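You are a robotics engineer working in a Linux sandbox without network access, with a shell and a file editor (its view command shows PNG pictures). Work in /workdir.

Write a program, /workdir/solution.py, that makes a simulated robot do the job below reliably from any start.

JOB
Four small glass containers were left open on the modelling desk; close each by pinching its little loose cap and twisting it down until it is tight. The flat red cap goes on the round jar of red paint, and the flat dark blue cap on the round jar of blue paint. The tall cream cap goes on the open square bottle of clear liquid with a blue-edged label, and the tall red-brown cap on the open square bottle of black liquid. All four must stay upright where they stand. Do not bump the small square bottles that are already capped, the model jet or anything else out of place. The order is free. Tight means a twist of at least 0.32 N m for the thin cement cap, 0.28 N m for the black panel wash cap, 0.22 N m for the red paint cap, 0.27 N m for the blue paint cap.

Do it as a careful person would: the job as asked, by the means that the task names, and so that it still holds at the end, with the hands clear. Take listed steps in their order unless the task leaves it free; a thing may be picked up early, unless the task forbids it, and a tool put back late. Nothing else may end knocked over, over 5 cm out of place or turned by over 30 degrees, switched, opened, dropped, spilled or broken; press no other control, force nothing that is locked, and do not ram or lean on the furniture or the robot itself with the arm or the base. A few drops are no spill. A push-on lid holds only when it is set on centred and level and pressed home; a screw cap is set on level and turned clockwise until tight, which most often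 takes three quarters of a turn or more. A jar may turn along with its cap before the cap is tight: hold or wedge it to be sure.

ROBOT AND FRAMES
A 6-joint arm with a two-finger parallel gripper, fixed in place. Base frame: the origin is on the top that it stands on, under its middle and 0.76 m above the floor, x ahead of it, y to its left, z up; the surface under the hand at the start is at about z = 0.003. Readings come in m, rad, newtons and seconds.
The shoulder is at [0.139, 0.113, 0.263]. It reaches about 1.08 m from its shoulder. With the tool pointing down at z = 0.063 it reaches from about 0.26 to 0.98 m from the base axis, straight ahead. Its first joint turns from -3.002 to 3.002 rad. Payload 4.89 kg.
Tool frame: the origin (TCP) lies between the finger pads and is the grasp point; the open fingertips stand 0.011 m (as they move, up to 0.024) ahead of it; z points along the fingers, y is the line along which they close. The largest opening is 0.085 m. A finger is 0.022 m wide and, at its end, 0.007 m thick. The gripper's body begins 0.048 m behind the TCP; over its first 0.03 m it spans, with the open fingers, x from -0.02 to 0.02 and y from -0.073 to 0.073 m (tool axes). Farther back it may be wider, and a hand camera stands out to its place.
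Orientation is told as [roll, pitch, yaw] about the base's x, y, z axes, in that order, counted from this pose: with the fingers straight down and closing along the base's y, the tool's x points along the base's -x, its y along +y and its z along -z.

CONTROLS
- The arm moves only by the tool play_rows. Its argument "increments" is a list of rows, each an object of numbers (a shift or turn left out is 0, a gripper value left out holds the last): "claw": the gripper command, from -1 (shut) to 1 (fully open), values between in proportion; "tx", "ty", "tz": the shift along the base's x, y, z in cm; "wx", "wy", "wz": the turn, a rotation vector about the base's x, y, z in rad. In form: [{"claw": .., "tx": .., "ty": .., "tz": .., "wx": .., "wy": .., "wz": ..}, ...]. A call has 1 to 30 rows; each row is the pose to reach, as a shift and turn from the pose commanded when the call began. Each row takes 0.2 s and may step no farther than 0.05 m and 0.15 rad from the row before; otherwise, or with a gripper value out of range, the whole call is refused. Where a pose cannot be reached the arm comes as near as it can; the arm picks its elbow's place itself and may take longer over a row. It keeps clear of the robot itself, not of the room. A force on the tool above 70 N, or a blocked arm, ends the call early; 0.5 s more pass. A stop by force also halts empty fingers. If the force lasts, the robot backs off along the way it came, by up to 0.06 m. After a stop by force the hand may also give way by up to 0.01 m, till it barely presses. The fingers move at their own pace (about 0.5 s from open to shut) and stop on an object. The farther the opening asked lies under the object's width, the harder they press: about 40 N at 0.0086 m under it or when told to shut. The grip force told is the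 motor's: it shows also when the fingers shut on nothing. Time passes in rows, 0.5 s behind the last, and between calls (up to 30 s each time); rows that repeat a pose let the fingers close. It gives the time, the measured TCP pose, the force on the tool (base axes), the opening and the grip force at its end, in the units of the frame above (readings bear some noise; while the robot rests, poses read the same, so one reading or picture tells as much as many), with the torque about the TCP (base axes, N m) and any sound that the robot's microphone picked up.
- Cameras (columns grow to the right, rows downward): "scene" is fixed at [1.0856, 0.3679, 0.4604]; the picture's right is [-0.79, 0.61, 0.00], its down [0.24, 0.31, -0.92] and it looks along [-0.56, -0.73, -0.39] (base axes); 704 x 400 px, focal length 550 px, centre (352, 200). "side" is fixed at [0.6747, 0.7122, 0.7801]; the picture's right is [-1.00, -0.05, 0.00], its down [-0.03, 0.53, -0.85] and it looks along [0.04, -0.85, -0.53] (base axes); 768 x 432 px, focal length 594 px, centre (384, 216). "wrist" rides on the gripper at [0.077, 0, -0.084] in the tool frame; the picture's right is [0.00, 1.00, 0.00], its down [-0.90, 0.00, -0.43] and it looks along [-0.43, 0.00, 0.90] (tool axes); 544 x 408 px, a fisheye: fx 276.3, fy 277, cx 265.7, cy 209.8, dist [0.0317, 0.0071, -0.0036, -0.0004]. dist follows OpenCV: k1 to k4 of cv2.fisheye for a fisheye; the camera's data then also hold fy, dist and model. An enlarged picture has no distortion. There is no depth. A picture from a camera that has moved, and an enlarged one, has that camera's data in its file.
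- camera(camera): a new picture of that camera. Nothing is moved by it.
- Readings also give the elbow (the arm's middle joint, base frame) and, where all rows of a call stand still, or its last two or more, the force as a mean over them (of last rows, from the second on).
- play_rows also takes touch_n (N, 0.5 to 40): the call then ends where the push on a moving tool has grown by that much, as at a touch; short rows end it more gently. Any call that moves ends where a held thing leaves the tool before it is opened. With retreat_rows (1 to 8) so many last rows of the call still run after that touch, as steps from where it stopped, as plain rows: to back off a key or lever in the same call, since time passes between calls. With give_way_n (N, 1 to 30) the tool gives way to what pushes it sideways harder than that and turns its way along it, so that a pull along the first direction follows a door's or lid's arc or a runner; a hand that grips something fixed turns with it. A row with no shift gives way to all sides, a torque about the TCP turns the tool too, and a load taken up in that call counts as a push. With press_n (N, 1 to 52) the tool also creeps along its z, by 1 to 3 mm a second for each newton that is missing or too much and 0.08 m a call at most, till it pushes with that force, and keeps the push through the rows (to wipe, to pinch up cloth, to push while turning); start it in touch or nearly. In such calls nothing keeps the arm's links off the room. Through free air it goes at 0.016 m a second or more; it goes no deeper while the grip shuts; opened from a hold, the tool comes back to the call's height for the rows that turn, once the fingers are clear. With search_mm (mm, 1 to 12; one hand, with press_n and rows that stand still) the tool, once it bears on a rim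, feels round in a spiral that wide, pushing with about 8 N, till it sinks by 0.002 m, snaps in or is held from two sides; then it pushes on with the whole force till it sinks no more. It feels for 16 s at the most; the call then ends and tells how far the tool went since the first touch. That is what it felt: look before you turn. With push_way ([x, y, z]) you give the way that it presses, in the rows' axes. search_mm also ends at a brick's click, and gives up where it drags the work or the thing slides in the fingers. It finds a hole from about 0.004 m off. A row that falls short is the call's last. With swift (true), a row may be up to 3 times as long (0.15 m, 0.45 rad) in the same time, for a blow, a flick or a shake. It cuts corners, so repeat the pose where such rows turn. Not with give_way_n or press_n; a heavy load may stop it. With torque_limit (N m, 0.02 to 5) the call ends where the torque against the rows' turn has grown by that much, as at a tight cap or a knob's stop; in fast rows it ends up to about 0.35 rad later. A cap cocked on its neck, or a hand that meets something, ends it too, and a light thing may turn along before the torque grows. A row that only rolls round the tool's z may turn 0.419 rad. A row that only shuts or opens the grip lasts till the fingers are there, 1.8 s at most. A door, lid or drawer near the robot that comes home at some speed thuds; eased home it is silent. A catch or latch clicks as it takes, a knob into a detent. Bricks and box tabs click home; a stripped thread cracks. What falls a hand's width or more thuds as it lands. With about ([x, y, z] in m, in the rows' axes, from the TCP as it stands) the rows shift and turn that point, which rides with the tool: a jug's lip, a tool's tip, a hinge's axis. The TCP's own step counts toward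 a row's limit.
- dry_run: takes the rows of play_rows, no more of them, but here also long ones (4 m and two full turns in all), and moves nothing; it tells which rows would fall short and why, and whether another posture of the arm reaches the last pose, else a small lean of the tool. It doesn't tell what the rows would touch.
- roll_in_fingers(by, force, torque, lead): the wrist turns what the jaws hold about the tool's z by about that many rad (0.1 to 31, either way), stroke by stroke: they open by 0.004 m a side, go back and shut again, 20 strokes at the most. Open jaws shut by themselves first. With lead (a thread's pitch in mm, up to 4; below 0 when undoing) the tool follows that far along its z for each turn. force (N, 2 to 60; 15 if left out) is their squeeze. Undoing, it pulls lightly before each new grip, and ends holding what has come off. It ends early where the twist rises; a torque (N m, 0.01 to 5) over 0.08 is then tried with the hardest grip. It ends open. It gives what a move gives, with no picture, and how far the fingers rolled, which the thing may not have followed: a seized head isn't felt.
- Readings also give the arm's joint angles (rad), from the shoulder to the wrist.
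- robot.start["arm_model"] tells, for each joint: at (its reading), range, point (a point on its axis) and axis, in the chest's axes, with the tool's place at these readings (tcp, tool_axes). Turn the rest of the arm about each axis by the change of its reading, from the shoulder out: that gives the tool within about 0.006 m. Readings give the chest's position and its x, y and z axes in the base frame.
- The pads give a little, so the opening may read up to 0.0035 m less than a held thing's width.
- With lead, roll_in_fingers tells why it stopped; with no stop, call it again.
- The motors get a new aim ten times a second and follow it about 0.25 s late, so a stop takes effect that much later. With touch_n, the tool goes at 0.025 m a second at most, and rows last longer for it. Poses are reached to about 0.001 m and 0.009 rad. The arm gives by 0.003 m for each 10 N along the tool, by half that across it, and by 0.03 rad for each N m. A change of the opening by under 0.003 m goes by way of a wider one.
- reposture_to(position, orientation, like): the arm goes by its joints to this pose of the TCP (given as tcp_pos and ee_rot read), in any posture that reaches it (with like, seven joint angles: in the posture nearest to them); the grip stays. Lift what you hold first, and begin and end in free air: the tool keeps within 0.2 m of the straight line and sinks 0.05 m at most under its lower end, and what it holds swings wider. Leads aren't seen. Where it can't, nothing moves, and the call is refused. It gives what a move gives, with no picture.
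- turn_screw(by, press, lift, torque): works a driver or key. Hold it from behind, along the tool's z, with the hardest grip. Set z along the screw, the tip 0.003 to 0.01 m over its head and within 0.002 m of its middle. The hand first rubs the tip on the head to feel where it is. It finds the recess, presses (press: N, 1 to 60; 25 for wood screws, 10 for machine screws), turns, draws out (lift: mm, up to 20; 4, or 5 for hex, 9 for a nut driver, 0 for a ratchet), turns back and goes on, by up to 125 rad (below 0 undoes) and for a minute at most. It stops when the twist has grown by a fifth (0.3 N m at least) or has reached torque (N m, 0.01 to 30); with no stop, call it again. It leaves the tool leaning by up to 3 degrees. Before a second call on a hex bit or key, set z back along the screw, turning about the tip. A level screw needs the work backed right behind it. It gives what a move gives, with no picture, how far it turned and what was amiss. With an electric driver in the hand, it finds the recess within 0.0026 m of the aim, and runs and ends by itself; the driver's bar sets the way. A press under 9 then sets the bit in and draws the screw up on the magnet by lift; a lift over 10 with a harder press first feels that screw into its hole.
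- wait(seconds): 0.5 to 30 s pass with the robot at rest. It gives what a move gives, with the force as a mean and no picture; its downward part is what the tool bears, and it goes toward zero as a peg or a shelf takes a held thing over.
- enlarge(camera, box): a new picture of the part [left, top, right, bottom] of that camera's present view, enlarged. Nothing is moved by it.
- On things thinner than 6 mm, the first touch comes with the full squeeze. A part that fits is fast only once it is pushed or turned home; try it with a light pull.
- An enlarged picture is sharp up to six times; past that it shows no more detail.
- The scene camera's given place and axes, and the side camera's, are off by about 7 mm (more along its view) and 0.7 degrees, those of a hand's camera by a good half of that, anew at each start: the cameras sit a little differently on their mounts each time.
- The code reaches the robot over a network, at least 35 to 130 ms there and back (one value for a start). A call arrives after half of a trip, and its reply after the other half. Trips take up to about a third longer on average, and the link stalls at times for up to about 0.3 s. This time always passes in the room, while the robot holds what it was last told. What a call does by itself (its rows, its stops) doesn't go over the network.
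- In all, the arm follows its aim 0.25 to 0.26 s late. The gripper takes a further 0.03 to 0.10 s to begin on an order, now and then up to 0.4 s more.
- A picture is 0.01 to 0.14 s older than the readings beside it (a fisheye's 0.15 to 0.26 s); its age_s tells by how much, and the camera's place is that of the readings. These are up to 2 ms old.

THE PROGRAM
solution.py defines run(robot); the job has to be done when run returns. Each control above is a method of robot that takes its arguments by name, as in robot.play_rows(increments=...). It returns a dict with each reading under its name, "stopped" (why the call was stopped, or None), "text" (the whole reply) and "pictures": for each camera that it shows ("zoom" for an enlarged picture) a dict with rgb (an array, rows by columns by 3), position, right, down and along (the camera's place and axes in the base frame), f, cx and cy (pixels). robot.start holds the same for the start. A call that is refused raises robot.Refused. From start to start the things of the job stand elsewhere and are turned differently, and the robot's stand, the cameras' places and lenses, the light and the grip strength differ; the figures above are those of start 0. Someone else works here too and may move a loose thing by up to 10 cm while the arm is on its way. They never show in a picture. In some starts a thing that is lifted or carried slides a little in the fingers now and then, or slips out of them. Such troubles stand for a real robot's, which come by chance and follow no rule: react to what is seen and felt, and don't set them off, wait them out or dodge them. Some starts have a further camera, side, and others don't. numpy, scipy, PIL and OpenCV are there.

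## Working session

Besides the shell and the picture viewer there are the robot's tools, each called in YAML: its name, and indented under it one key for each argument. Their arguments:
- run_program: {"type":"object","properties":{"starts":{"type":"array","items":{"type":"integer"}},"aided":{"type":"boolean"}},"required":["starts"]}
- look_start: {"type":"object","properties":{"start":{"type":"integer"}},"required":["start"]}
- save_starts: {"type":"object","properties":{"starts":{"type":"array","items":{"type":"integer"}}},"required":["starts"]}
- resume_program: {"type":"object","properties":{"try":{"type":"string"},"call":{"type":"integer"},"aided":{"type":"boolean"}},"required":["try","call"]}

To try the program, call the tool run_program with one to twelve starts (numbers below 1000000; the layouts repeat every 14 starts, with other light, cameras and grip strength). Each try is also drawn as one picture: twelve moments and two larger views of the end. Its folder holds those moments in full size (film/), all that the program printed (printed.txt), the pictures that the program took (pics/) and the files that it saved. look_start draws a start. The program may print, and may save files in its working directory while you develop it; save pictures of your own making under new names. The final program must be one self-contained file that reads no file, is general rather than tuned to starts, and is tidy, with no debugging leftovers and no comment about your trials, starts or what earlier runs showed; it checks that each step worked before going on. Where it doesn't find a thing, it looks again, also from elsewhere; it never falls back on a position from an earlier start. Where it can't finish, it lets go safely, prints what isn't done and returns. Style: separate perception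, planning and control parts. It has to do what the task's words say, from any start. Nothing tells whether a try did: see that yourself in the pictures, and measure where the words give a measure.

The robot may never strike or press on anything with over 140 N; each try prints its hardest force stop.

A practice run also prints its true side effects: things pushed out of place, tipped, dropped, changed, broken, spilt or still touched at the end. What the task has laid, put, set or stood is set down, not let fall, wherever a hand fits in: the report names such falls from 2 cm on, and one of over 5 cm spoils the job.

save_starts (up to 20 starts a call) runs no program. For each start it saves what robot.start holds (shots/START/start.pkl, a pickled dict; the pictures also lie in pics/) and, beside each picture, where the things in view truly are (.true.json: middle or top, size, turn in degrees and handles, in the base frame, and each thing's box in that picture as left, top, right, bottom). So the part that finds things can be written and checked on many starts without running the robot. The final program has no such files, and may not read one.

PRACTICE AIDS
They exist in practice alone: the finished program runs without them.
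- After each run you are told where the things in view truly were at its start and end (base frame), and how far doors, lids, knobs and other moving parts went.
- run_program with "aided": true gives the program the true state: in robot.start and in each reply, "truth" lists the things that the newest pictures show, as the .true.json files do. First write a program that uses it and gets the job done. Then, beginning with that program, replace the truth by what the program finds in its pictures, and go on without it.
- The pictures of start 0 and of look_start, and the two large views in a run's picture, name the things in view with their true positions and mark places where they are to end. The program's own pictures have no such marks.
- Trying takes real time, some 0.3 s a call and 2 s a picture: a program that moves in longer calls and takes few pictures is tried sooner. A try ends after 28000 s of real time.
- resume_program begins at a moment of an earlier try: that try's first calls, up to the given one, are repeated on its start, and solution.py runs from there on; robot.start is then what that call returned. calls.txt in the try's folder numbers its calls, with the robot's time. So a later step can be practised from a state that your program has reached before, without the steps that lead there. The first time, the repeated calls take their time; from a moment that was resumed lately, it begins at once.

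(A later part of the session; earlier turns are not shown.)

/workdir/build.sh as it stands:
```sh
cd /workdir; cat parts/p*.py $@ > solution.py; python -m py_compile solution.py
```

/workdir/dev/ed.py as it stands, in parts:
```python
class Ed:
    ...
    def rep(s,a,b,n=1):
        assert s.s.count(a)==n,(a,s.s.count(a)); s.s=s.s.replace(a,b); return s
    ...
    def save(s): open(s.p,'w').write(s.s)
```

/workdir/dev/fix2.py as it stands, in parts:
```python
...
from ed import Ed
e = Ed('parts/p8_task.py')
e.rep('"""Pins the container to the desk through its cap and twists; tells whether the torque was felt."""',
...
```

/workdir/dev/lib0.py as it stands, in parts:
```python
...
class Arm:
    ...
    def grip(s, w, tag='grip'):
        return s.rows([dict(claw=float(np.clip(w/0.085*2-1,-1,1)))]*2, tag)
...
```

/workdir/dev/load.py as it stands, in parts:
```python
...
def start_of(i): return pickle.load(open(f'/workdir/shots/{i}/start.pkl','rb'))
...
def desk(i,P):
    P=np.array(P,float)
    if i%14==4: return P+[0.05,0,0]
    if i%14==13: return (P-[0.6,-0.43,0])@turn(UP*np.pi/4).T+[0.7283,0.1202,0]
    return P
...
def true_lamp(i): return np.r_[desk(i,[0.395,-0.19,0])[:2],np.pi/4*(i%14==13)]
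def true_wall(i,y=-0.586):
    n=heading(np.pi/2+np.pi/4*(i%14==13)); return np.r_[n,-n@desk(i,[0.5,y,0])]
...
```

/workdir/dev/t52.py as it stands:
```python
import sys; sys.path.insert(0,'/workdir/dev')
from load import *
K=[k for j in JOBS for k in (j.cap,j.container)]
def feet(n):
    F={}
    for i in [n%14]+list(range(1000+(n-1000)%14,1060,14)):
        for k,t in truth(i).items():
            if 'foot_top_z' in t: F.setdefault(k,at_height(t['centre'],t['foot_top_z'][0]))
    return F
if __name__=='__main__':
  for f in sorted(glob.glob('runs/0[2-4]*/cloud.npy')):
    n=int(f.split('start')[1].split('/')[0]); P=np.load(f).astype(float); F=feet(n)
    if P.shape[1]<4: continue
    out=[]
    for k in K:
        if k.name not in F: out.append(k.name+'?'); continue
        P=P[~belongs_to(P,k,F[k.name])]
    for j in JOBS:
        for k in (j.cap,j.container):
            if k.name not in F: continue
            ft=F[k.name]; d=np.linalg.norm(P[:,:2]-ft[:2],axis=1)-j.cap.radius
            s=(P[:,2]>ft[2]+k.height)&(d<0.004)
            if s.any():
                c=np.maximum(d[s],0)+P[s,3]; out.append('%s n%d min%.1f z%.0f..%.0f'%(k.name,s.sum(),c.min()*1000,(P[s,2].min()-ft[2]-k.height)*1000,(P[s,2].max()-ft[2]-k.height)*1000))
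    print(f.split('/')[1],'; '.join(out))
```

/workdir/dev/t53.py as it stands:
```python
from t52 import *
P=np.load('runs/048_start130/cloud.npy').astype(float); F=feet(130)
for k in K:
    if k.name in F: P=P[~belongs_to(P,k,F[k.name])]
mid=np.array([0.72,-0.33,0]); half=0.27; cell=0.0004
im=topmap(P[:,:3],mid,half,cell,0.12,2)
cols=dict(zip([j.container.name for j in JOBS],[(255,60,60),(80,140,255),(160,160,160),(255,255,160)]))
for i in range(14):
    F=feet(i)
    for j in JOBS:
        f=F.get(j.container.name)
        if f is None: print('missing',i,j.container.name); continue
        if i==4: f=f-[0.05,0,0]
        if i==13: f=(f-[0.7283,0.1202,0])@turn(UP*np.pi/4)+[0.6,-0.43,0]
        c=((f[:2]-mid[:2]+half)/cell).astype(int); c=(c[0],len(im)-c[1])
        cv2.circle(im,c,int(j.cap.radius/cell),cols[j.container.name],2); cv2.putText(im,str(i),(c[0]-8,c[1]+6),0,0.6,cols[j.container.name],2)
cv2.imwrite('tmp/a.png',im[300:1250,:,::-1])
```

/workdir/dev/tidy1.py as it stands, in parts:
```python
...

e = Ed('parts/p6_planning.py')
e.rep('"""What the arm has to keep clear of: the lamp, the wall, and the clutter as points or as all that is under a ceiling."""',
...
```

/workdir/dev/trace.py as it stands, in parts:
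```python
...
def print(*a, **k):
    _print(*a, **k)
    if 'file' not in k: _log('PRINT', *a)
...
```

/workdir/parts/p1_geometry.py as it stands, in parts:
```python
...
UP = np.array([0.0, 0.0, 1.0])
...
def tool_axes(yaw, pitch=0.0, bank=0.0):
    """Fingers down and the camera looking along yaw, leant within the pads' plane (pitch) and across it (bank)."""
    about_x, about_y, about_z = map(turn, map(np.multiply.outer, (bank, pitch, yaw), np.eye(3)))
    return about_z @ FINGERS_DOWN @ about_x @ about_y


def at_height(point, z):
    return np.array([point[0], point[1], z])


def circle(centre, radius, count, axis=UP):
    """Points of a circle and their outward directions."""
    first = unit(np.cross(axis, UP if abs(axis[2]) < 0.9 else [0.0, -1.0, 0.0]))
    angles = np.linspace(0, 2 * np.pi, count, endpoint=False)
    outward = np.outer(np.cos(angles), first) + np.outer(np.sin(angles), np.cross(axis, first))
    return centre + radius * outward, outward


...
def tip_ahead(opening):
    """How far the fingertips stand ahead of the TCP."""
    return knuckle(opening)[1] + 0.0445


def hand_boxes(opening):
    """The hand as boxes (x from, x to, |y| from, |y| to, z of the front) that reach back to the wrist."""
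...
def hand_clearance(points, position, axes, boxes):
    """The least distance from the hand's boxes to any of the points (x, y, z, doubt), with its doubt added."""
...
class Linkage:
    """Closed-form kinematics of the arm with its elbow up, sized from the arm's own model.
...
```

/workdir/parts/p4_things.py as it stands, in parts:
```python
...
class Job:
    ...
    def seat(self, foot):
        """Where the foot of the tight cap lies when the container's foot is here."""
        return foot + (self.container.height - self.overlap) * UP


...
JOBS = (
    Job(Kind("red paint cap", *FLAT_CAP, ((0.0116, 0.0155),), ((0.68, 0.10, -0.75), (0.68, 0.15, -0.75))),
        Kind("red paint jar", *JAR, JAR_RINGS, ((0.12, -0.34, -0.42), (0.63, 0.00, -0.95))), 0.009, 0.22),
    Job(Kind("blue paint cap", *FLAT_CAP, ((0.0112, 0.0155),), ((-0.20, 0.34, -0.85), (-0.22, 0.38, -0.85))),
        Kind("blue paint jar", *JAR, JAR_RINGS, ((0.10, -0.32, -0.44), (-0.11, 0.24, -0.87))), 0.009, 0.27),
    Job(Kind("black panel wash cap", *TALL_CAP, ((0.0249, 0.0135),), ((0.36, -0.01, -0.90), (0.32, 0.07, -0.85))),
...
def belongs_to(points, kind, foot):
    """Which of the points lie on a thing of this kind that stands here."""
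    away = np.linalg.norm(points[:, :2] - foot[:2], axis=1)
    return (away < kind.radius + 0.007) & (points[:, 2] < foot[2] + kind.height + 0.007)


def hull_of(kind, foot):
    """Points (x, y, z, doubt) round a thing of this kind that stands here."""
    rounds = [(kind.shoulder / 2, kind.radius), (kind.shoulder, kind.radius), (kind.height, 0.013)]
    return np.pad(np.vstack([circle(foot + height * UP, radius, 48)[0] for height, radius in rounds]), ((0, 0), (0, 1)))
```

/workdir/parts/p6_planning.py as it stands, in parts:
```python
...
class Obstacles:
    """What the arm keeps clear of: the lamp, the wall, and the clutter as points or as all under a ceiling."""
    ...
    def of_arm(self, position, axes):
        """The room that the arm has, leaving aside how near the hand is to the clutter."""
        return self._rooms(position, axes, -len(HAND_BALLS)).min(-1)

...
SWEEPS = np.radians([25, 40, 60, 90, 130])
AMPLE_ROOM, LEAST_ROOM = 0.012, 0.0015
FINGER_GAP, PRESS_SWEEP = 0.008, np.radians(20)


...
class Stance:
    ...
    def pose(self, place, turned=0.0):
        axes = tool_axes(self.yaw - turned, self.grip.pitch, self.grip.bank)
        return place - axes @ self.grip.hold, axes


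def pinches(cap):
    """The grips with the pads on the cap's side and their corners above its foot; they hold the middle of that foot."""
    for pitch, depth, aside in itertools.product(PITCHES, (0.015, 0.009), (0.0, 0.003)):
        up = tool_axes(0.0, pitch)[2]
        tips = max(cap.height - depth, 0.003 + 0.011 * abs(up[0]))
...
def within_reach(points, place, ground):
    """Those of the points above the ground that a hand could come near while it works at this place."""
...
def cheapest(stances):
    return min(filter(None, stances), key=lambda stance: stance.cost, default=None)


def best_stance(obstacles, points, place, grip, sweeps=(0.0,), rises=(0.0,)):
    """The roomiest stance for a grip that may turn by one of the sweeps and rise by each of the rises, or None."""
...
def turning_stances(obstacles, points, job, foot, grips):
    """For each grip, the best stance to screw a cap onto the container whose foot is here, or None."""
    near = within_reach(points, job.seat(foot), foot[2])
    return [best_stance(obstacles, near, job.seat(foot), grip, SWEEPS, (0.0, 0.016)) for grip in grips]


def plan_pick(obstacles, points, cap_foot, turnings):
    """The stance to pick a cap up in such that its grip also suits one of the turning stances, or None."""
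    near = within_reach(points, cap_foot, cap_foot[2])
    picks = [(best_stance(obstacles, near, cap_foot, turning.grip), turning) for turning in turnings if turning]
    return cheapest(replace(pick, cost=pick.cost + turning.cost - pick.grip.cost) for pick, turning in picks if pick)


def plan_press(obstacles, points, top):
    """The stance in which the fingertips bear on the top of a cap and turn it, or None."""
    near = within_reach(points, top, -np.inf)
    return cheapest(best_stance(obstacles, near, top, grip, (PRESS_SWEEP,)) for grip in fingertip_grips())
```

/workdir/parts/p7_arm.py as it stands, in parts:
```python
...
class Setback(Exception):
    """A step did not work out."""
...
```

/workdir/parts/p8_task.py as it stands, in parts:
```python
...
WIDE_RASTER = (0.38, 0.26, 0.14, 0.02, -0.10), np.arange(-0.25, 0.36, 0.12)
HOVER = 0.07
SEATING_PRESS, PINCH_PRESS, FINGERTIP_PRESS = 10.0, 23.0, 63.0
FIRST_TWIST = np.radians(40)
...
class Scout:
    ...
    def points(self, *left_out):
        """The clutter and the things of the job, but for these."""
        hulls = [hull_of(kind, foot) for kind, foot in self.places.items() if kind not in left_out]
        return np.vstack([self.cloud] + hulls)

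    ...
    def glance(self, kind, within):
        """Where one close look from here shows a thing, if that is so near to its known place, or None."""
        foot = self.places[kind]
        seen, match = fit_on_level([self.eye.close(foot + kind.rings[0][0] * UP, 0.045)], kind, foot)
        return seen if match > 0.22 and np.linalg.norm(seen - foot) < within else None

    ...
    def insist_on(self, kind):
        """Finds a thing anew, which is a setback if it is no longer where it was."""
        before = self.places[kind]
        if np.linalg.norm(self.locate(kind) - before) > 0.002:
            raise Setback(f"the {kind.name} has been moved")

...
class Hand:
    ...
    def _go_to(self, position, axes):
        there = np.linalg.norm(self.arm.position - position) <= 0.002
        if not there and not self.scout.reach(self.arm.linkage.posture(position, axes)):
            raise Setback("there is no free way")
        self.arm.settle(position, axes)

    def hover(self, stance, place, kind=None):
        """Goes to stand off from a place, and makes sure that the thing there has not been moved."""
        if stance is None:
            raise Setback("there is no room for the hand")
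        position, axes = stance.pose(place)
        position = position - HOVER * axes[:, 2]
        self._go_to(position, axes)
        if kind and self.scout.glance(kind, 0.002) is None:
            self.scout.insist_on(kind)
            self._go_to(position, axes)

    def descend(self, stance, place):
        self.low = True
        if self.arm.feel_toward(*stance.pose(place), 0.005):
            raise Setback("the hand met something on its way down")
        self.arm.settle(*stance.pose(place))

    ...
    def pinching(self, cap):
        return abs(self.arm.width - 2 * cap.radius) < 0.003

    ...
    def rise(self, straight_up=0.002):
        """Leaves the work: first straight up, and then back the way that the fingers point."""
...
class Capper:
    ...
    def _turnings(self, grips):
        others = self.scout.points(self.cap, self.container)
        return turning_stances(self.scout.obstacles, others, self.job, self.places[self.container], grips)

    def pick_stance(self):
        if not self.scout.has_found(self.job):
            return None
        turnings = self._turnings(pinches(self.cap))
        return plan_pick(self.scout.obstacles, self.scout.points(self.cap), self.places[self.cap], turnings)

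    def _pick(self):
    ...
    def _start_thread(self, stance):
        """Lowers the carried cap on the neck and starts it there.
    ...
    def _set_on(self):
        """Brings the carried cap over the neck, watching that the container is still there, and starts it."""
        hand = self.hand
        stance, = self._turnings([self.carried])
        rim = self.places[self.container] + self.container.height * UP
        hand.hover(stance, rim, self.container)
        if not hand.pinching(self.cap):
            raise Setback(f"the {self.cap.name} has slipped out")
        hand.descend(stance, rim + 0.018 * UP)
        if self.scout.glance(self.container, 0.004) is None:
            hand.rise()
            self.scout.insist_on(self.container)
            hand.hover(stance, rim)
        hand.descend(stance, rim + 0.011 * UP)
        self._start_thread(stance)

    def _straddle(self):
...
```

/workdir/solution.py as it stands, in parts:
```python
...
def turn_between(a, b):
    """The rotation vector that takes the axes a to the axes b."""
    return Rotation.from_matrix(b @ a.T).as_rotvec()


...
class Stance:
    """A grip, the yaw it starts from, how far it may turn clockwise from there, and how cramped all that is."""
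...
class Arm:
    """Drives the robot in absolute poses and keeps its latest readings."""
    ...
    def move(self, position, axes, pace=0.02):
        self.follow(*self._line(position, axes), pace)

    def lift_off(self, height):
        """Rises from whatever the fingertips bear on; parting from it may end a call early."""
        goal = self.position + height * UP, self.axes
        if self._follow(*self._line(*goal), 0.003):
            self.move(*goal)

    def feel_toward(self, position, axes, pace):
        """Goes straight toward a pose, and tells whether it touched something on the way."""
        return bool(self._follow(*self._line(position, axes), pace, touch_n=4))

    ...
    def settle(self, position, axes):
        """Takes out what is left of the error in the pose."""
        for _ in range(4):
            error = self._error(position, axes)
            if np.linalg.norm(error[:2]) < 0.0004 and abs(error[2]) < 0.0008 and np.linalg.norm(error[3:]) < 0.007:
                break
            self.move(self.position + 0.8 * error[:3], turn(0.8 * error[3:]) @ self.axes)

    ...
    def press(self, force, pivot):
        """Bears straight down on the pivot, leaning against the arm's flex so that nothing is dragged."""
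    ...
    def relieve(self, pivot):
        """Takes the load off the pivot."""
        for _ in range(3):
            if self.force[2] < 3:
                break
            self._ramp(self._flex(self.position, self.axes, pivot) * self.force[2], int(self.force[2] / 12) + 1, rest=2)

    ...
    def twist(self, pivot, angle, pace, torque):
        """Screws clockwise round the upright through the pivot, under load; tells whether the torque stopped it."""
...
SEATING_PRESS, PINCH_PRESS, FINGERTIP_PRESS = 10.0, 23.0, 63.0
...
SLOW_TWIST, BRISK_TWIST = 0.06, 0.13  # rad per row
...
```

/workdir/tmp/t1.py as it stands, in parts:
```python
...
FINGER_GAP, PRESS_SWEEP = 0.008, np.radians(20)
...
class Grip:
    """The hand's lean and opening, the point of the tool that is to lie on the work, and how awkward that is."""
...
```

View /workdir/tmp/a.png

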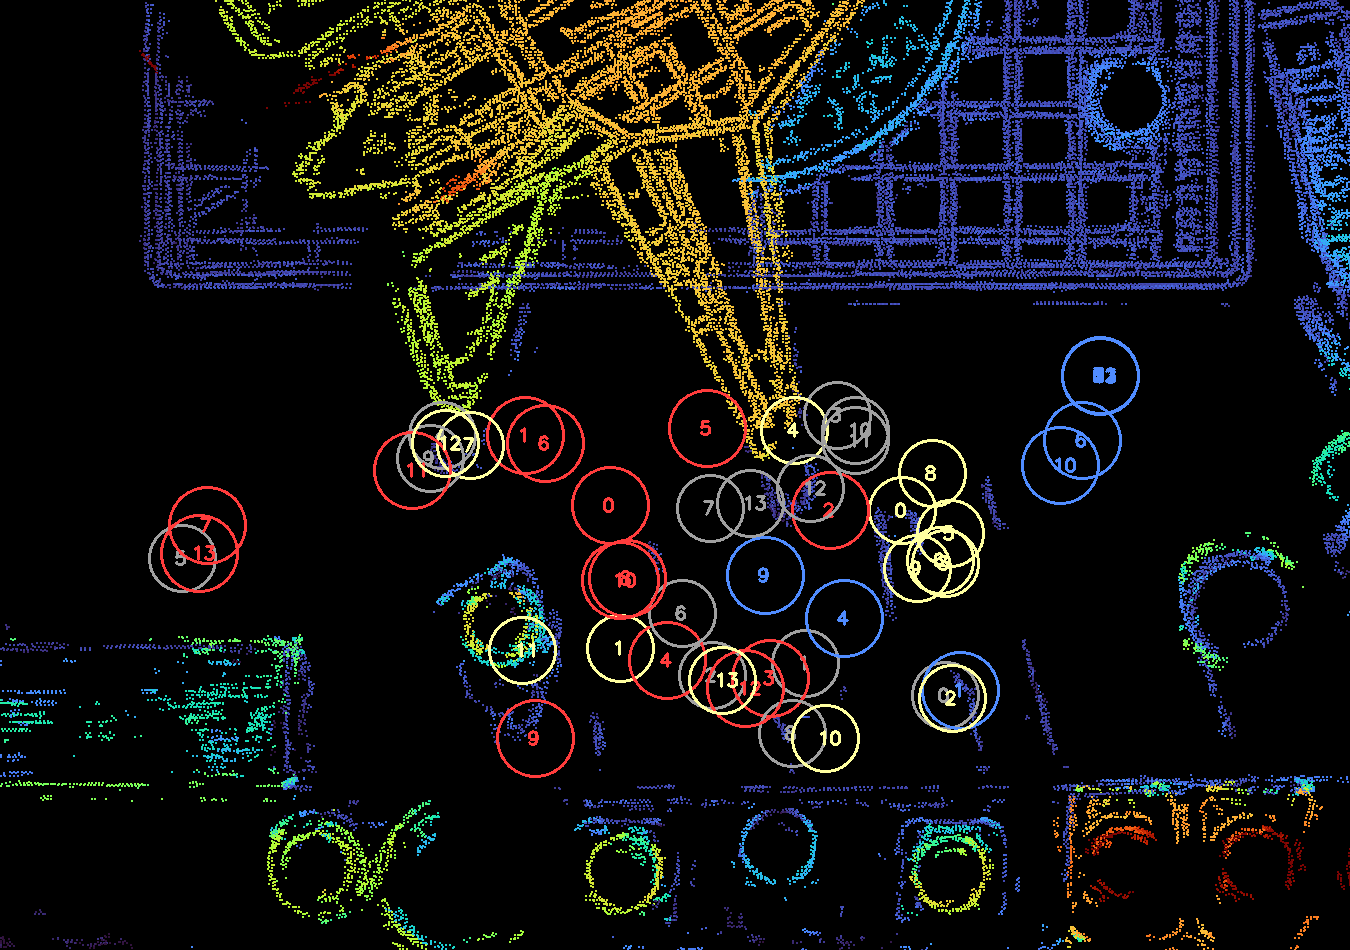

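```bash
cd /workdir; sed -i 's/^mid=np.array/P[:,0]-=0.05\nmid=np.array/' dev/t53.py; sed -i 's/mid=np.array(\[0.72,-0.33,0\])/mid=np.array([0.70,-0.33,0])/' dev/t53.py; python dev/t53.py
```

```text
(no output)
```

View /workdir/tmp/a.png

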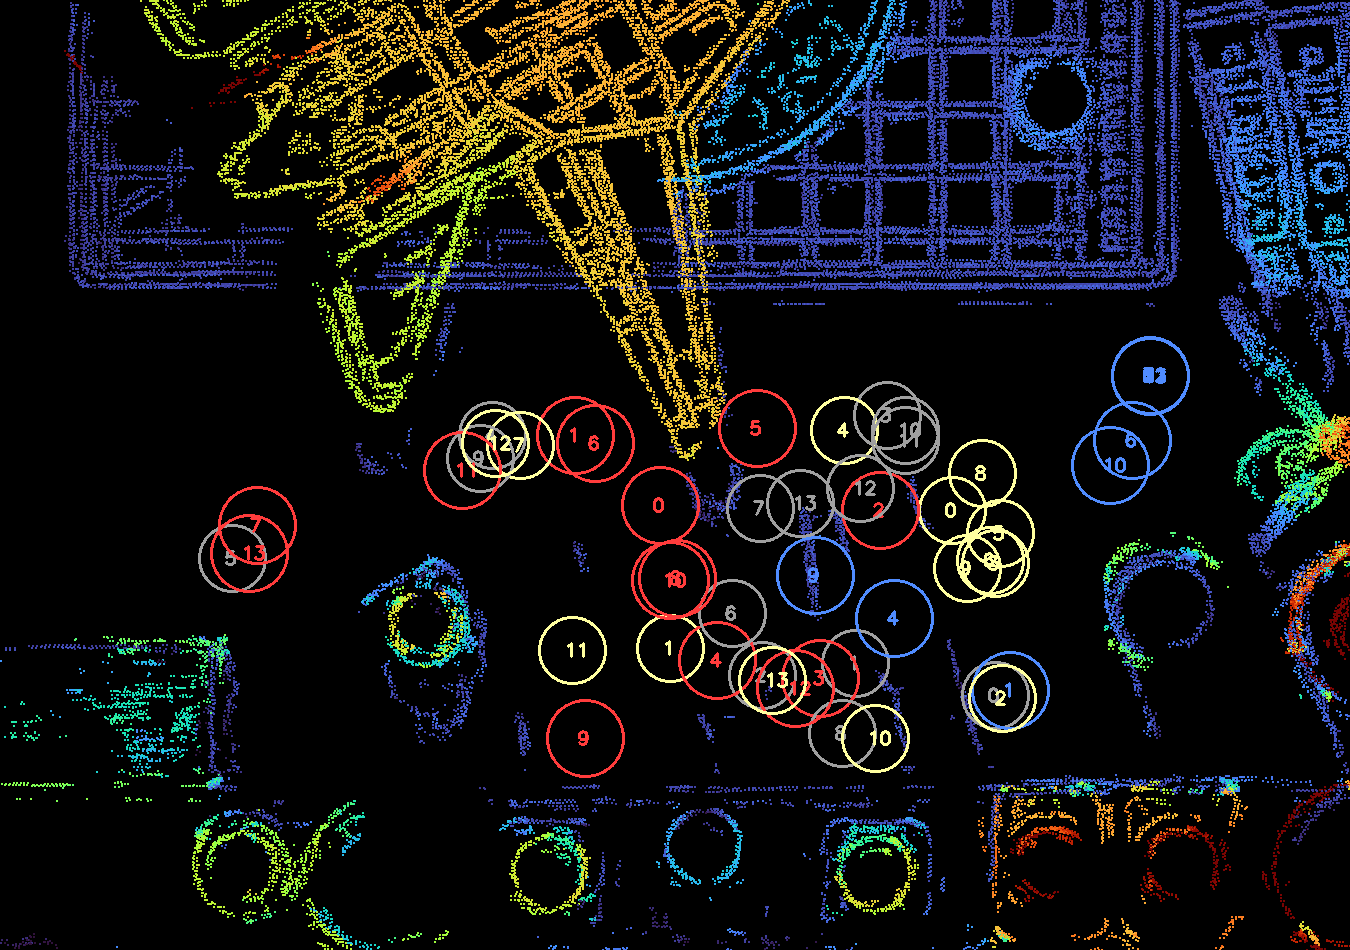

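```bash
cd /workdir; cp -r parts old/parts_v3; cat dev/ed.py; python - <<'EOF'
import sys; sys.path.insert(0,'dev')
from ed import Ed
e=Ed('parts/p6_planning.py')
e.rep('''AMPLE_ROOM, LEAST_ROOM = 0.012, 0.0015
''','''AMPLE_ROOM, LEAST_ROOM = 0.012, 0.0015
HOVER, STRAY_POINTS = 0.07, 7
''')
e.rep('''        return place - axes @ self.grip.hold, axes

''','''        return place - axes @ self.grip.hold, axes

    def standoff(self, place):
        """Where the held point is while the hand hovers, drawn back along its fingers."""
        return place - HOVER * self.pose(place)[1][:, 2]

''')
e.rep('''def plan_pick(obstacles, points, cap_foot, turnings):
    """The stance to pick a cap up in such that its grip also suits one of the turning stances, or None."""
    near = within_reach(points, cap_foot, cap_foot[2])
    picks = [(best_stance(obstacles, near, cap_foot, turning.grip), turning) for turning in turnings if turning]
    return cheapest(replace(pick, cost=pick.cost + turning.cost - pick.grip.cost) for pick, turning in picks if pick)
''','''def cap_clearance(points, cap, corners):
    """How near a cap whose foot goes from corner to corner comes to the points, but for a few stray ones."""
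    offsets = points[:, None, :3] - np.linspace(corners[:-1], corners[1:], 10).reshape(-1, 3)
    aside = np.maximum(np.linalg.norm(offsets[..., :2], axis=-1) - cap.radius, 0)
    above = np.maximum(abs(offsets[..., 2] - cap.height / 2) - cap.height / 2, 0)
    return np.sort(np.r_[np.hypot(aside, above).min(1) + points[:, 3], np.ones(STRAY_POINTS + 1)])[STRAY_POINTS]


def plan_pick(obstacles, points, cap, foot, turnings):
    """The stance to pick a cap up in such that its grip also suits one of the turning stances, or None."""
    near = within_reach(points, foot, foot[2])
    picks = [(best_stance(obstacles, near, foot, turning.grip), turning) for turning in turnings if turning]
    return cheapest(replace(pick, cost=pick.cost + turning.cost - pick.grip.cost) for pick, turning in picks
                    if pick and cap_clearance(near, cap, [foot, pick.standoff(foot)]) > LEAST_ROOM)


def plan_way_in(obstacles, points, stance, cap, rim):
    """The places by which a carried cap comes over a rim: straight down, or beside it and in under an overhang."""
    near, boxes = within_reach(points, rim, -np.inf), hand_boxes(2 * cap.radius)
    sidesteps = np.vstack([circle(rim, reach, 12)[0] for reach in (0.006, 0.012, 0.018, 0.024)])
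    ways = [[rim + 0.018 * UP, rim + 0.011 * UP]]
    ways += [[beside + 0.018 * UP, beside + 0.004 * UP, rim + 0.004 * UP] for beside in sidesteps]
    rooms = []
    for way in ways:
        rooms.append(min(cap_clearance(near, cap, [stance.standoff(at_height(way[0], rim[2])), *way]), 0.005))
        for pose in map(stance.pose, way[:-1] if len(rooms) > 1 else []):
            rooms[-1] = min(rooms[-1], hand_clearance(near, *pose, boxes), obstacles.of_arm(*pose) - 0.004)
    return ways[np.argmax(rooms)] if max(rooms) > LEAST_ROOM else None
''')
e.save()
e=Ed('parts/p8_task.py')
e.rep('HOVER = 0.07\n','')
e.rep('''        position, axes = stance.pose(place)
        position = position - HOVER * axes[:, 2]
        self._go_to(position, axes)
        if kind and self.scout.glance(kind, 0.002) is None:
            self.scout.insist_on(kind)
            self._go_to(position, axes)
''','''        pose = stance.pose(stance.standoff(place))
        self._go_to(*pose)
        if kind and self.scout.glance(kind, 0.002) is None:
            self.scout.insist_on(kind)
            self._go_to(*pose)
''')
e.rep('''        return plan_pick(self.scout.obstacles, self.scout.points(self.cap), self.places[self.cap], turnings)
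''','''        return plan_pick(self.scout.obstacles, self.scout.points(self.cap), self.cap, self.places[self.cap], turnings)
''')
e.rep('''        hand = self.hand
        stance, = self._turnings([self.carried])
        rim = self.places[self.container] + self.container.height * UP
        hand.hover(stance, rim, self.container)
        if not hand.pinching(self.cap):
            raise Setback(f"the {self.cap.name} has slipped out")
        hand.descend(stance, rim + 0.018 * UP)
        if self.scout.glance(self.container, 0.004) is None:
            hand.rise()
            self.scout.insist_on(self.container)
            hand.hover(stance, rim)
        hand.descend(stance, rim + 0.011 * UP)
        self._start_thread(stance)
''','''        hand, scout, rim = self.hand, self.scout, self.places[self.container] + self.container.height * UP
        stance, = self._turnings([self.carried])
        way = stance and plan_way_in(scout.obstacles, scout.points(self.cap, self.container), stance, self.cap, rim)
        if not way:
            raise Setback(f"there is no room to bring the {self.cap.name} in")
        hand.hover(stance, at_height(way[0], rim[2]), self.container)
        if not hand.pinching(self.cap):
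            raise Setback(f"the {self.cap.name} has slipped out")
        hand.descend(stance, way[0])
        if scout.glance(self.container, 0.004) is None:
            hand.rise()
            scout.insist_on(self.container)
            hand.hover(stance, at_height(way[0], rim[2]))
            hand.descend(stance, way[0])
        for place in way[1:]:
            hand.descend(stance, place)
        self._start_thread(stance)
''')
e.save()
EOF
cat > dev/t54.py <<'EOF'
from t52 import *
import time
CAPS={'red paint cap':(0.8,-0.04,0.005),'blue paint cap':(0.85,-0.22,0.005),'black panel wash cap':(0.87,-0.12,0.005),'thin cement cap':(0.711,-0.52,0.0)}
def scene(f,n):
    P=np.load(f).astype(float); F=feet(n)
    for k,p in CAPS.items(): F[k]=desk(n,p)
    for k in K: P=P[~belongs_to(P,k,F[k.name])]
    return P,F
def setup(P,F,n):
    pts=lambda *out: np.vstack([P]+[hull_of(k,F[k.name]) for k in K if k not in out])
    A=pts(); return pts,Obstacles(Linkage(start_of(n%14)),true_lamp(n),true_wall(n,-0.578),A[A[:,2]>0.012])
def plan(pts,O,F,j):
    f=F[j.container.name]; c=F[j.cap.name]; rim=f+j.container.height*UP
    ts=turning_stances(O,pts(j.cap,j.container),j,f,pinches(j.cap))
    if not any(ts): return 'no turn'
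    pk=plan_pick(O,pts(j.cap),j.cap,c,ts)
    if pk is None: return 'NO PICK'
    pr=cap_clearance(within_reach(pts(j.cap),c,c[2]),j.cap,[c,pk.standoff(c)])
    st,=turning_stances(O,pts(j.cap,j.container),j,f,[pk.grip]); t=time.time()
    way=plan_way_in(O,pts(j.cap,j.container),st,j.cap,rim); t=time.time()-t
    if way is None: return 'NO WAY'
    r=cap_clearance(within_reach(pts(j.cap,j.container),rim,-np.inf),j.cap,[st.standoff(at_height(way[0],rim[2])),*way])
    ps=plan_press(O,pts(j.cap,j.container),j.seat(f)+j.cap.height*UP)
    return 'pick%.0f in%.0f%s%s'%(min(pr*1000,99),min(r*1000,99),' SIDE%s'%((way[0]-rim)[:2]*1000).round() if len(way)>2 else '','' if ps else ' NOPRESS')
if __name__=='__main__':
  fs=sorted(glob.glob('runs/0[2-4]*/cloud.npy'))
  for f in fs[int(sys.argv[1])::int(sys.argv[2])]:
    n=int(f.split('start')[1].split('/')[0]); P,F=scene(f,n); pts,O=setup(P,F,n)
    print(f.split('/')[1],n%14,' | '.join(plan(pts,O,F,j) for j in JOBS),flush=True)
EOF
time (OMP_NUM_THREADS=1 timeout 560 python dev/t54.py 0 2 > tmp/o1.txt 2>&1 &  OMP_NUM_THREADS=1 timeout 560 python dev/t54.py 1 2 > tmp/o2.txt 2>&1; wait); sort tmp/o1.txt tmp/o2.txt | cut -c1-150
```

```text
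class Ed:
    def __init__(s,p): s.p='/workdir/'+p; s.s=open(s.p).read()
    def rep(s,a,b,n=1):
        assert s.s.count(a)==n,(a,s.s.count(a)); s.s=s.s.replace(a,b); return s
    def between(s,a,b,new):
        i=s.s.index(a); j=s.s.index(b,i); s.s=s.s[:i]+new+s.s[j:]; return s
    def save(s): open(s.p,'w').write(s.s)
022_start2 2 pick18 in47 | pick52 in38 | pick41 in66 | pick13 in25
023_start0 0 pick11 in5 | pick50 in38 | pick31 in30 | pick11 in53
023_start10 10 pick19 in35 | pick53 in18 | pick39 in61 | pick29 in34
023_start13 13 pick14 in26 | pick50 in40 | pick39 in33 | pick9 in49
023_start3 3 pick18 in49 | pick55 in88 | pick39 in50 | pick23 in38
023_start4 4 pick19 in48 | pick51 in44 | pick38 in26 | pick12 in38
023_start5 5 pick27 in7 SIDE[6. 0.] | pick50 in39 | pick43 in28 | pick14 in37
023_start6 6 pick26 in13 | pick53 in29 | pick40 in54 | pick15 in33
023_start8 8 pick17 in34 | pick50 in38 | pick35 in35 | pick16 in52
023_start9 9 pick14 in31 | pick16 in30 | pick15 in26 | pick15 in43
027_start43 1 pick30 in16 | pick51 in25 | pick40 in44 | pick30 in52
027_start44 2 pick18 in47 | pick49 in37 | pick40 in66 | pick12 in23
027_start46 4 pick18 in49 | pick51 in44 | pick39 in26 | pick12 in37
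027_start47 5 pick27 in7 SIDE[6. 0.] | pick51 in39 | pick45 in26 | pick14 in36
027_start48 6 pick12 in12 | pick50 in32 | pick39 in57 | pick34 in38
027_start49 7 pick30 in37 | pick52 in39 | pick39 in21 | pick30 in34
027_start51 9 pick19 in29 | pick53 in30 | pick39 in26 | pick11 in43
027_start53 11 pick17 in21 | pick50 in40 | pick39 in62 | pick8 in34
027_start54 12 pick19 in50 | pick11 in39 | pick18 in49 | pick10 in27
027_start55 13 pick20 in25 | pick53 in38 | pick41 in34 | pick15 in49
028_start43 1 pick25 in17 | pick51 in27 | pick39 in44 | pick28 in52
028_start44 2 pick19 in47 | pick49 in37 | pick39 in73 | pick20 in23
028_start47 5 pick9 in7 SIDE[6. 0.] | pick50 in40 | pick43 in29 | pick33 in40
028_start49 7 pick31 in37 | pick50 in39 | pick39 in20 | pick27 in33
028_start51 9 pick18 in28 | pick51 in30 | pick39 in26 | pick14 in43
028_start53 11 pick22 in21 | pick49 in41 | pick39 in61 | pick30 in33
028_start54 12 pick22 in50 | pick49 in38 | pick22 in49 | pick8 in28
028_start55 13 pick20 in26 | pick51 in38 | pick41 in34 | pick15 in49
029_start100 2 pick18 in47 | pick52 in38 | pick41 in65 | pick18 in31
029_start101 3 pick19 in49 | pick52 in88 | pick39 in50 | pick14 in35
029_start103 5 pick28 in8 SIDE[6. 0.] | pick51 in38 | pick43 in28 | pick38 in34
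029_start104 6 pick28 in13 | pick51 in27 | pick40 in57 | pick16 in37
029_start105 7 pick30 in37 | pick50 in38 | pick40 in21 | pick32 in33
029_start106 8 pick19 in31 | pick49 in38 | pick16 in37 | pick25 in51
031_start105 7 pick30 in37 | pick50 in38 | pick40 in21 | pick33 in33
037_start107 9 pick18 in32 | pick52 in30 | pick40 in26 | pick28 in43
037_start108 10 pick20 in35 | pick54 in20 | pick41 in63 | pick21 in34
037_start109 11 pick13 in21 | pick50 in39 | pick40 in62 | pick14 in33
037_start110 12 pick18 in50 | pick52 in38 | pick40 in51 | pick27 in29
037_start111 13 pick21 in27 | pick49 in37 | pick39 in33 | pick10 in49
037_start112 0 pick27 in7 | pick50 in37 | pick31 in24 | pick31 in53
037_start113 1 pick25 in18 | pick50 in27 | pick39 in44 | pick21 in52
039_start1004 10 pick23 in33 | pick53 in18 | pick39 in61 | pick10 in35
039_start1016 8 pick18 in34 | pick50 in39 | pick40 in37 | pick11 in52
040_start112 0 pick27 in7 | pick50 in38 | pick31 in23 | pick11 in53
040_start114 2 pick18 in47 | pick50 in38 | pick38 in66 | pick12 in25
040_start115 3 pick19 in49 | pick52 in88 | pick39 in50 | pick32 in50
040_start116 4 pick19 in49 | pick50 in44 | pick38 in24 | pick12 in36
040_start117 5 pick28 in8 SIDE[6. 0.] | pick50 in38 | pick44 in30 | pick16 in37
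040_start118 6 pick28 in11 | pick51 in28 | pick40 in57 | pick31 in36
real	9m20.023s
user	18m22.700s
sys	0m0.638s
```

```bash
cd /workdir; md5sum solution.py tmp/final_v3.py; diff <(cat parts/p*.py) tmp/final_v3.py | grep -c '^[<>]'; ps aux | grep -c 'dev/t5'; wc -l tmp/o1.txt tmp/o2.txt
```

```text
7be30986f9010fba0bde7c783210377d  solution.py
7be30986f9010fba0bde7c783210377d  tmp/final_v3.py
66
1
  25 tmp/o1.txt
  25 tmp/o2.txt
  50 total
```

```bash
cd /workdir; cat > dev/t55.py <<'EOF'
from t54 import *
n=130; P,F=scene('runs/048_start130/cloud.npy',n); j=JOBS[int(sys.argv[1])]
for q in JOBS:
    if q is not j: F[q.container.name]=np.array([0.95,0.3,0.003])
def one(x,y):
    F[j.container.name]=f=np.array([x,y,0.003]); Q=P[~belongs_to(P,j.container,f)]; pts,O=setup(Q,F,n); rim=f+j.container.height*UP
    near=pts(j.cap,j.container)
    st=cheapest(turning_stances(O,near,j,f,pinches(j.cap)))
    if st is None: return ' t '
    way=plan_way_in(O,near,st,j.cap,rim)
    if way is None: return ' w '
    ps=plan_press(O,near,j.seat(f)+j.cap.height*UP)
    return '%2.0f%s'%(np.linalg.norm((way[0]-rim)[:2])*1000,' ' if ps else 'p')
xs=np.arange(0.721,0.795,0.009)
print(j.container.name,'t no turn, w no way, number sidestep, p no press'); print('      ',' '.join('%3.0f'%(x*1000) for x in xs))
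for y in np.arange(-0.347,-0.385,-0.009): print('%.3f'%y,' '.join(one(x,y) for x in xs),flush=True)
EOF
time (OMP_NUM_THREADS=1 timeout 500 python dev/t55.py 0 > tmp/o1.txt 2>&1 &  OMP_NUM_THREADS=1 timeout 500 python dev/t55.py 2 > tmp/o2.txt 2>&1; wait); cat tmp/o1.txt tmp/o2.txt | cut -c1-150
```

```text
red paint jar t no turn, w no way, number sidestep, p no press
       721 730 739 748 757 766 775 784 793
-0.347  0   t   t   t   w   t  12p  6   0 
-0.356  0   6   t  24p 24p 18p 12   0   0 
-0.365  0   0  12p 18p 24p 12p  6   0   0 
-0.374  0   0   6  12p 12p  6   0   0   0 
-0.383  0   0   0   0   0   0   0   0   0 
black panel wash t no turn, w no way, number sidestep, p no press
       721 730 739 748 757 766 775 784 793
-0.347  0   w   t   t   w   t   w   0   0 
-0.356  0   0   w   w   w   w   w   0   0 
-0.365  0   0   w   w   w   w   0   0   0 
-0.374  0   0   0   w   w   0   0   0   0 
-0.383  0   0   0   0   0   0   0   0   0 
real	2m39.359s
user	4m48.823s
sys	0m0.690s
```

```bash
cd /workdir; python - <<'EOF'
import glob,os,json
r='runs/048_start129'
num=lambda f:int(os.path.basename(f).split('_')[0])
z=sorted(glob.glob(r+'/pics/*_zoom.png'),key=num); c=[l.split() for l in open(r+'/calls.txt') if 'enlarge' in l]
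print(len(z),len(c))
for f,l in zip(z,c):
    if 270<num(f)<400: print(num(f),l[:2],json.load(open(f[:-4]+'.json'))['position'])
EOF
cat > dev/t56.py <<'EOF'
from t54 import *
n=129; P,F=scene('runs/048_start129/cloud.npy',n); j=JOBS[0]
F[JOBS[3].cap.name]=JOBS[3].seat(F[JOBS[3].container.name]); F[j.cap.name]=j.seat(F[j.container.name])
pts,O=setup(P,F,n); top=F[j.cap.name]+j.cap.height*UP; near=within_reach(pts(j.cap,j.container),top,-np.inf)
print(top)
for b in (12,18,24,30):
  for e in (0,0.006,0.009):
    bank=np.radians(b); lev=tool_axes(0.0,0.0,bank)[1]; back=-tool_axes(0.0,0.0,bank)[1,2]
    g=Grip(0.0,bank,0.0,tip_ahead(0.0)*UP-np.sign(back)*e*lev,0.0); s=best_stance(O,near,top,g,(PRESS_SWEEP,))
    print(b,e,np.sign(back),s and (round(np.degrees(s.yaw)),round(s.cost,2),((s.pose(top)[0]-top)*1000).round(1)))
EOF
python dev/t56.py
```

```text
77 77
274 ['240', '548.2'] [0.7517, -0.3876, 0.2542]
280 ['245', '581.1'] [0.8257, -0.1114, 0.1874]
288 ['252', '611.4'] [0.6809, -0.4498, 0.2258]
290 ['254', '614.8'] [0.6807, -0.4501, 0.1736]
306 ['270', '642.5'] [0.7504, -0.4852, 0.2528]
309 ['272', '646.8'] [0.7165, -0.4096, 0.2473]
311 ['274', '651.3'] [0.7914, -0.4404, 0.2537]
313 ['276', '654.5'] [0.8224, -0.336, 0.2471]
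315 ['278', '656.1'] [0.8635, -0.3898, 0.2844]
322 ['285', '668.4'] [0.68, -0.4489, 0.2212]
367 ['328', '742.7'] [0.7496, -0.4836, 0.2448]
369 ['330', '747.1'] [0.7151, -0.4082, 0.2383]
372 ['332', '751.6'] [0.7919, -0.4391, 0.2457]
389 ['349', '782.8'] [0.683, -0.4311, 0.2329]
397 ['356', '796.6'] [0.8185, -0.1493, 0.1859]
[ 0.758 -0.451  0.049]
12 0 1.0 (0, np.float64(1.05), array([ 0. ,  5. , 23.7]))
12 0.006 1.0 (0, np.float64(1.05), array([ 0. , 11. , 23.7]))
12 0.009 1.0 (0, np.float64(1.05), array([ 0. , 14. , 23.7]))
18 0 1.0 (15, np.float64(1.05), array([-1.9,  7.2, 23. ]))
18 0.006 1.0 (15, np.float64(1.05), array([-3.5, 13. , 23. ]))
18 0.009 1.0 (20, np.float64(1.05), array([-5.6, 15.5, 23. ]))
24 0 1.0 (75, np.float64(1.05), array([-9.5,  2.5, 22.1]))
24 0.006 1.0 (75, np.float64(1.05), array([-15.3,   4.1,  22.1]))
24 0.009 1.0 (80, np.float64(1.05), array([-18.6,   3.3,  22.1]))
30 0 1.0 (85, np.float64(1.05), array([-12.1,   1.1,  21. ]))
30 0.006 1.0 (85, np.float64(1.05), array([-18. ,   1.6,  21. ]))
30 0.009 1.0 (85, np.float64(1.05), array([-21. ,   1.8,  21. ]))
```

```bash
cd /workdir; cat > dev/e60.py <<'EOF'


def run(robot):
    np.set_printoptions(precision=1, suppress=True, linewidth=200)
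    arm = Arm(robot); arm.opening = 0.0
    def look():
        T = {t["name"]: t for t in robot.camera(camera="wrist")["truth"]}
        return T.get("red paint cap"), T.get("red paint jar")
    cap, jar = look()
    for b, e, yaw in ((12, 6, 0), (12, 9, 0), (18, 0, 15), (18, 6, 15), (18, 9, 20), (24, 0, 75), (24, 6, 75), (24, 9, 80), (30, 0, 85), (30, 6, 85)):
        for limit in (0.24, 0.285):
            top = at_height(cap["centre"], 0.049); bank = np.radians(b)
            g = Grip(0.0, bank, 0.0, tip_ahead(0.0) * UP - e / 1000 * tool_axes(0.0, 0.0, bank)[1], 0.0)
            s = Stance(g, np.radians(yaw), PRESS_SWEEP, 0)
            try:
                arm.move(*s.pose(s.standoff(top))); arm.settle(*s.pose(s.standoff(top)))
                arm.feel_toward(*s.pose(top + 0.011 * UP), 0.005); arm.settle(*s.pose(top + 0.011 * UP))
                hit = arm.feel_toward(*s.pose(top - 0.005 * UP), 0.0015)
                pivot = arm.position + arm.axes @ g.hold
                print(f"b{b} e{e} L{limit} touch", hit, (pivot - top) * 1000, end=" ")
                arm.press(FINGERTIP_PRESS, pivot)
                print("pressed", arm.force, (arm.position + arm.axes @ g.hold - top) * 1000, "w %.1f" % (arm.width * 1000), end=" ")
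                felt = arm.twist(pivot, PRESS_SWEEP, BRISK_TWIST, limit)
                print("FELT" if felt else "no", "turned %.0f" % -np.degrees(turn_between(s.pose(top)[1], arm.axes)[2]), arm.force, end=" ")
            except Setback as setback:
                print("SETBACK", setback, end=" ")
            arm.relieve(arm.position + arm.axes @ g.hold); arm.lift_off(0.005)
            arm.move(arm.position - HOVER * arm.axes[:, 2], arm.axes)
            c, j = look(); cap = c or cap
            print("cap", cap["centre"], cap["yaw"], "jar", j and (j["yaw"], j["tilt"]), flush=True)
EOF
sh build.sh dev/e60.py; python -c "import ast;ast.parse(open('solution.py').read())"
```

```text
(no output)
```

resume_program:
  try: "048_start129"
  call: 349
  aided: true

```text
start 129: the program ran to its end; ended at 1165 s after 253 calls; force stops 11, the hardest at 70 N; side effects: red paint tipped; red paint was pushed out of place; picture: runs/049_start129/film.png
truly, at the start (base frame, m): black panel wash middle [0.785, -0.346, 0.028], turned -176.0 degrees; thin cement middle [0.828, -0.405, 0.028], turned 58.0 degrees; red paint jar middle [0.758, -0.451, 0.024], turned -13.0 degrees; blue paint jar middle [0.939, -0.112, 0.024], turned 7.0 degrees; grey panel wash middle [0.6, -0.43, 0.028], turned -150.0 degrees; desk lamp shade middle [0.395, -0.19, 0.283], turned to 0.0 degrees (shut 0.0, open 45.0); starboard tailplane middle [0.589, -0.296, 0.061], turned to 0.0 degrees (shut 0.0, open 16.0); port tailplane middle [0.519, -0.177, 0.061], turned to 0.0 degrees (shut 0.0, open 16.0); starboard wing middle [0.69, -0.298, 0.072], turned 18.0 degrees; grey panel wash cap middle [0.6, -0.43, 0.056], turned -150.0 degrees; model jet middle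 [0.686, -0.159, 0.075], turned -150.0 degrees; port wing middle [0.567, -0.087, 0.072], turned -138.0 degrees; pipette middle [0.449, -0.443, 0.031], turned 107.0 degrees; desk lamp arm middle [0.204, -0.402, 0.309], turned to 0.0 degrees (shut 0.0, open 75.0); pipette middle [0.444, -0.444, 0.039], turned 135.0 degrees; pipette middle [0.445, -0.45, 0.027], turned -93.0 degrees
truly, at the end (base frame, m): black panel wash middle [0.785, -0.346, 0.028], turned -176.0 degrees; thin cement middle [0.826, -0.402, 0.028], turned 58.0 degrees; red paint jar middle [0.753, -0.492, 0.019], turned 149.0 degrees; blue paint jar middle [0.939, -0.112, 0.024], turned 7.0 degrees; grey panel wash middle [0.6, -0.43, 0.028], turned -150.0 degrees; copper wire middle [0.581, -0.532, 0.061], turned -176.0 degrees; grey panel wash cap middle [0.6, -0.43, 0.056], turned -150.0 degrees; paint stirrer middle [0.536, -0.528, 0.056], turned 180.0 degrees; quick cement cap middle [0.647, -0.531, 0.053], turned -177.0 degrees; portion cup middle [0.584, -0.532, 0.044], turned 180.0 degrees; toothpick middle [0.528, -0.52, 0.035], turned -179.0 degrees; toothpick middle [0.528, -0.522, 0.035], turned -180.0 degrees; toothpick middle [0.528, -0.525, 0.035], turned 180.0 degrees; portion cup middle [0.584, -0.532, 0.041], turned 180.0 degrees; toothpick middle [0.528, -0.532, 0.035], turned -179.0 degrees; toothpick middle [0.528, -0.534, 0.035], turned 180.0 degrees
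truly, parts that move: desk lamp shade turns from 0 (shut) to 45 (open) degrees: 0 at the start, 0 to 0 on the way, 0 at the end; starboard tailplane turns from 0 (shut) to 16 (open) degrees: 0 at the start, 0 to 0 on the way, 0 at the end; port tailplane turns from 0 (shut) to 16 (open) degrees: 0 at the start, 0 to 0 on the way, 0 at the end; desk lamp arm turns from 0 (shut) to 75 (open) degrees: 0 at the start, 0 to 0 on the way, 0 at the end; turntable plate turns from 0 (shut) to 360 (open) degrees: -0 at the start, -0 to -0 on the way, -0 at the end; speaker key slides from 0 (shut) to 2 (open) mm: -0 at the start, -0 to -0 on the way, -0 at the end; starboard wing spar turns from 48 (shut) to 0 (open) degrees: 0.1 at the start, 0.1 to 0.1 on the way, 0.1 at the end
.6] pressed [ 0.8  0.5 62.7] [ -1.8   1.1 -15.1] w 0.2 FELT turned 2 [ 0.1 -0.5  2.8] cap [0.684, -0.508, 0.016] 19.0 jar (-179.0, 99)
b18 e9 L0.285 touch False [ 0.1 -0.5 -5.9] pressed [-1.9  1.5 61.5] [ -0.6   0.4 -14.8] w 0.2 FELT turned 6 [0.4 0.3 1. ] cap [0.684, -0.509, 0.016] 18.0 jar (-179.0, 99)
SETBACK a move was cut short (stopped in row 3: the force on the tool passed its limit at 70 N (the readings are from after the stop); the commanded pose is now the measured one) cap [0.684, -0.509, 0.016] 18.0 jar (-179.0, 99)
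b24 e0 L0.285 touch True [ 0.   0.5 10.7] pressed [ 4.  -0.3 61.5] [  3.4   5.8 -14.2] w 0.2 no turned 20 [12.7 -3.1 57.3] cap [0.681, -0.508, 0.016] 6.0 jar (166.0, 99)
b24 e6 L0.24 touch True [ 0.4  0.1 10.7] SETBACK a press was cut short (stopped in row 11: the force on the tool passed its limit at 70 N (the readings are from after the stop); the commanded pose is now the measured one) cap [0.681, -0.508, 0.016] 6.0 jar (149.0, 99)
b24 e6 L0.285 touch True [ 0.5  0.3 10.4] pressed [-0.8  1.3 63.4] [ -3.8   8.7 -46.3] w 0.2 FELT turned 1 [-0.5  0.9  3.9] cap [0.681, -0.508, 0.016] 6.0 jar (149.0, 99)
SETBACK a move was cut short (stopped in row 3: the force on the tool passed its limit at 70 N (the readings are from after the stop); the commanded pose is now the measured one) cap [0.681, -0.508, 0.016] 6.0 jar (149.0, 99)
SETBACK a move was cut short (stopped in row 4: the force on the tool passed its limit at 70 N (the readings are from after the stop); the commanded pose is now the measured one) cap [0.681, -0.508, 0.016] 6.0 jar (149.0, 99)
SETBACK a move was cut short (stopped in row 5: the force on the tool passed its limit at 70 N (the readings are from after the stop); the commanded pose is now the measured one) cap [0.681, -0.508, 0.016] 6.0 jar (149.0, 99)
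SETBACK a move was cut short (stopped in row 5: the force on the tool passed its limit at 70 N (the readings are from after the stop); the commanded pose is now the measured one) cap [0.681, -0.508, 0.016] 6.0 jar (149.0, 99)
SETBACK a move was cut short (stopped in row 5: the force on the tool passed its limit at 70 N (the readings are from after the stop); the commanded pose is now the measured one) cap [0.681, -0.508, 0.016] 6.0 jar (149.0, 99)
SETBACK a move was cut short (stopped in row 6: the force on the tool passed its limit at 70 N (the readings are from after the stop); the commanded pose is now the measured one) cap [0.681, -0.508, 0.016] 6.0 jar (149.0, 99)
```

```bash
cd /workdir; cp tmp/final_v3.py solution.py; head -9 runs/049_start129/printed.txt | cut -c1-260
```

```text
b12 e6 L0.24 touch True [ 0.1 -0.3 -0.3] pressed [-0.2  0.3 61.5] [ 0.6  0.3 -2. ] w 0.2 FELT turned 3 [-1.5  1.6  9. ] cap [0.758, -0.45, 0.042] 65.0 jar (-28.0, 0)
b12 e6 L0.285 touch True [ 0.8 -1.   0. ] pressed [ 0.2  2.4 61.2] [ 0.7 -0.4 -2. ] w 0.2 FELT turned 6 [-1.1  1.9  9.3] cap [0.757, -0.45, 0.042] 56.0 jar (-37.0, 0)
b12 e9 L0.24 touch True [0.2 0.1 0. ] pressed [-0.5 22.5 61.2] [ 1.1 14.9 -6.2] w 0.2 no turned 20 [ 5.7 25.4 53.1] cap [0.751, -0.452, 0.018] -25.0 jar (-20.0, 92)
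b12 e9 L0.285 touch False [ 0.1 -0.5 -4.8] SETBACK a press was cut short (stopped in row 4: the force on the tool passed its limit at 70 N (the readings are from after the stop); the commanded pose is now the measured one) cap [0.749, -0.455, 0.018] -22.0 jar 
b18 e0 L0.24 touch False [ 0.2 -0.1 -4.6] pressed [-0.6  2.1 62.9] [ -2.4   1.  -16.9] w 0.2 no turned 20 [-2.4  3.7 65.1] cap [0.749, -0.454, 0.018] -34.0 jar (-28.0, 92)
b18 e0 L0.285 touch False [ 0.3 -0.3 -5. ] pressed [-1.   2.2 62.6] [ -1.1   1.2 -16.5] w 0.2 no turned 20 [-1.7  3.8 62.9] cap [0.749, -0.453, 0.018] -46.0 jar (-40.0, 92)
b18 e6 L0.24 touch False [ 0.7  0.3 -5.8] SETBACK a press was cut short (stopped in row 3: the force on the tool passed its limit at 70 N (the readings are from after the stop); the commanded pose is now the measured one) cap [0.684, -0.509, 0.016] 19.0 jar (-
b18 e6 L0.285 touch False [ 0.2 -0.3 -4.7] pressed [-0.9  0.  62.4] [ -0.8  -2.1 -18.3] w 0.2 FELT turned 6 [0.7 0.7 7.5] cap [0.684, -0.508, 0.016] 19.0 jar (-179.0, 99)
b18 e9 L0.24 touch False [-0.9 -0.1 -4.6] pressed [ 0.8  0.5 62.7] [ -1.8   1.1 -15.1] w 0.2 FELT turned 2 [ 0.1 -0.5  2.8] cap [0.684, -0.508, 0.016] 19.0 jar (-179.0, 99)
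```

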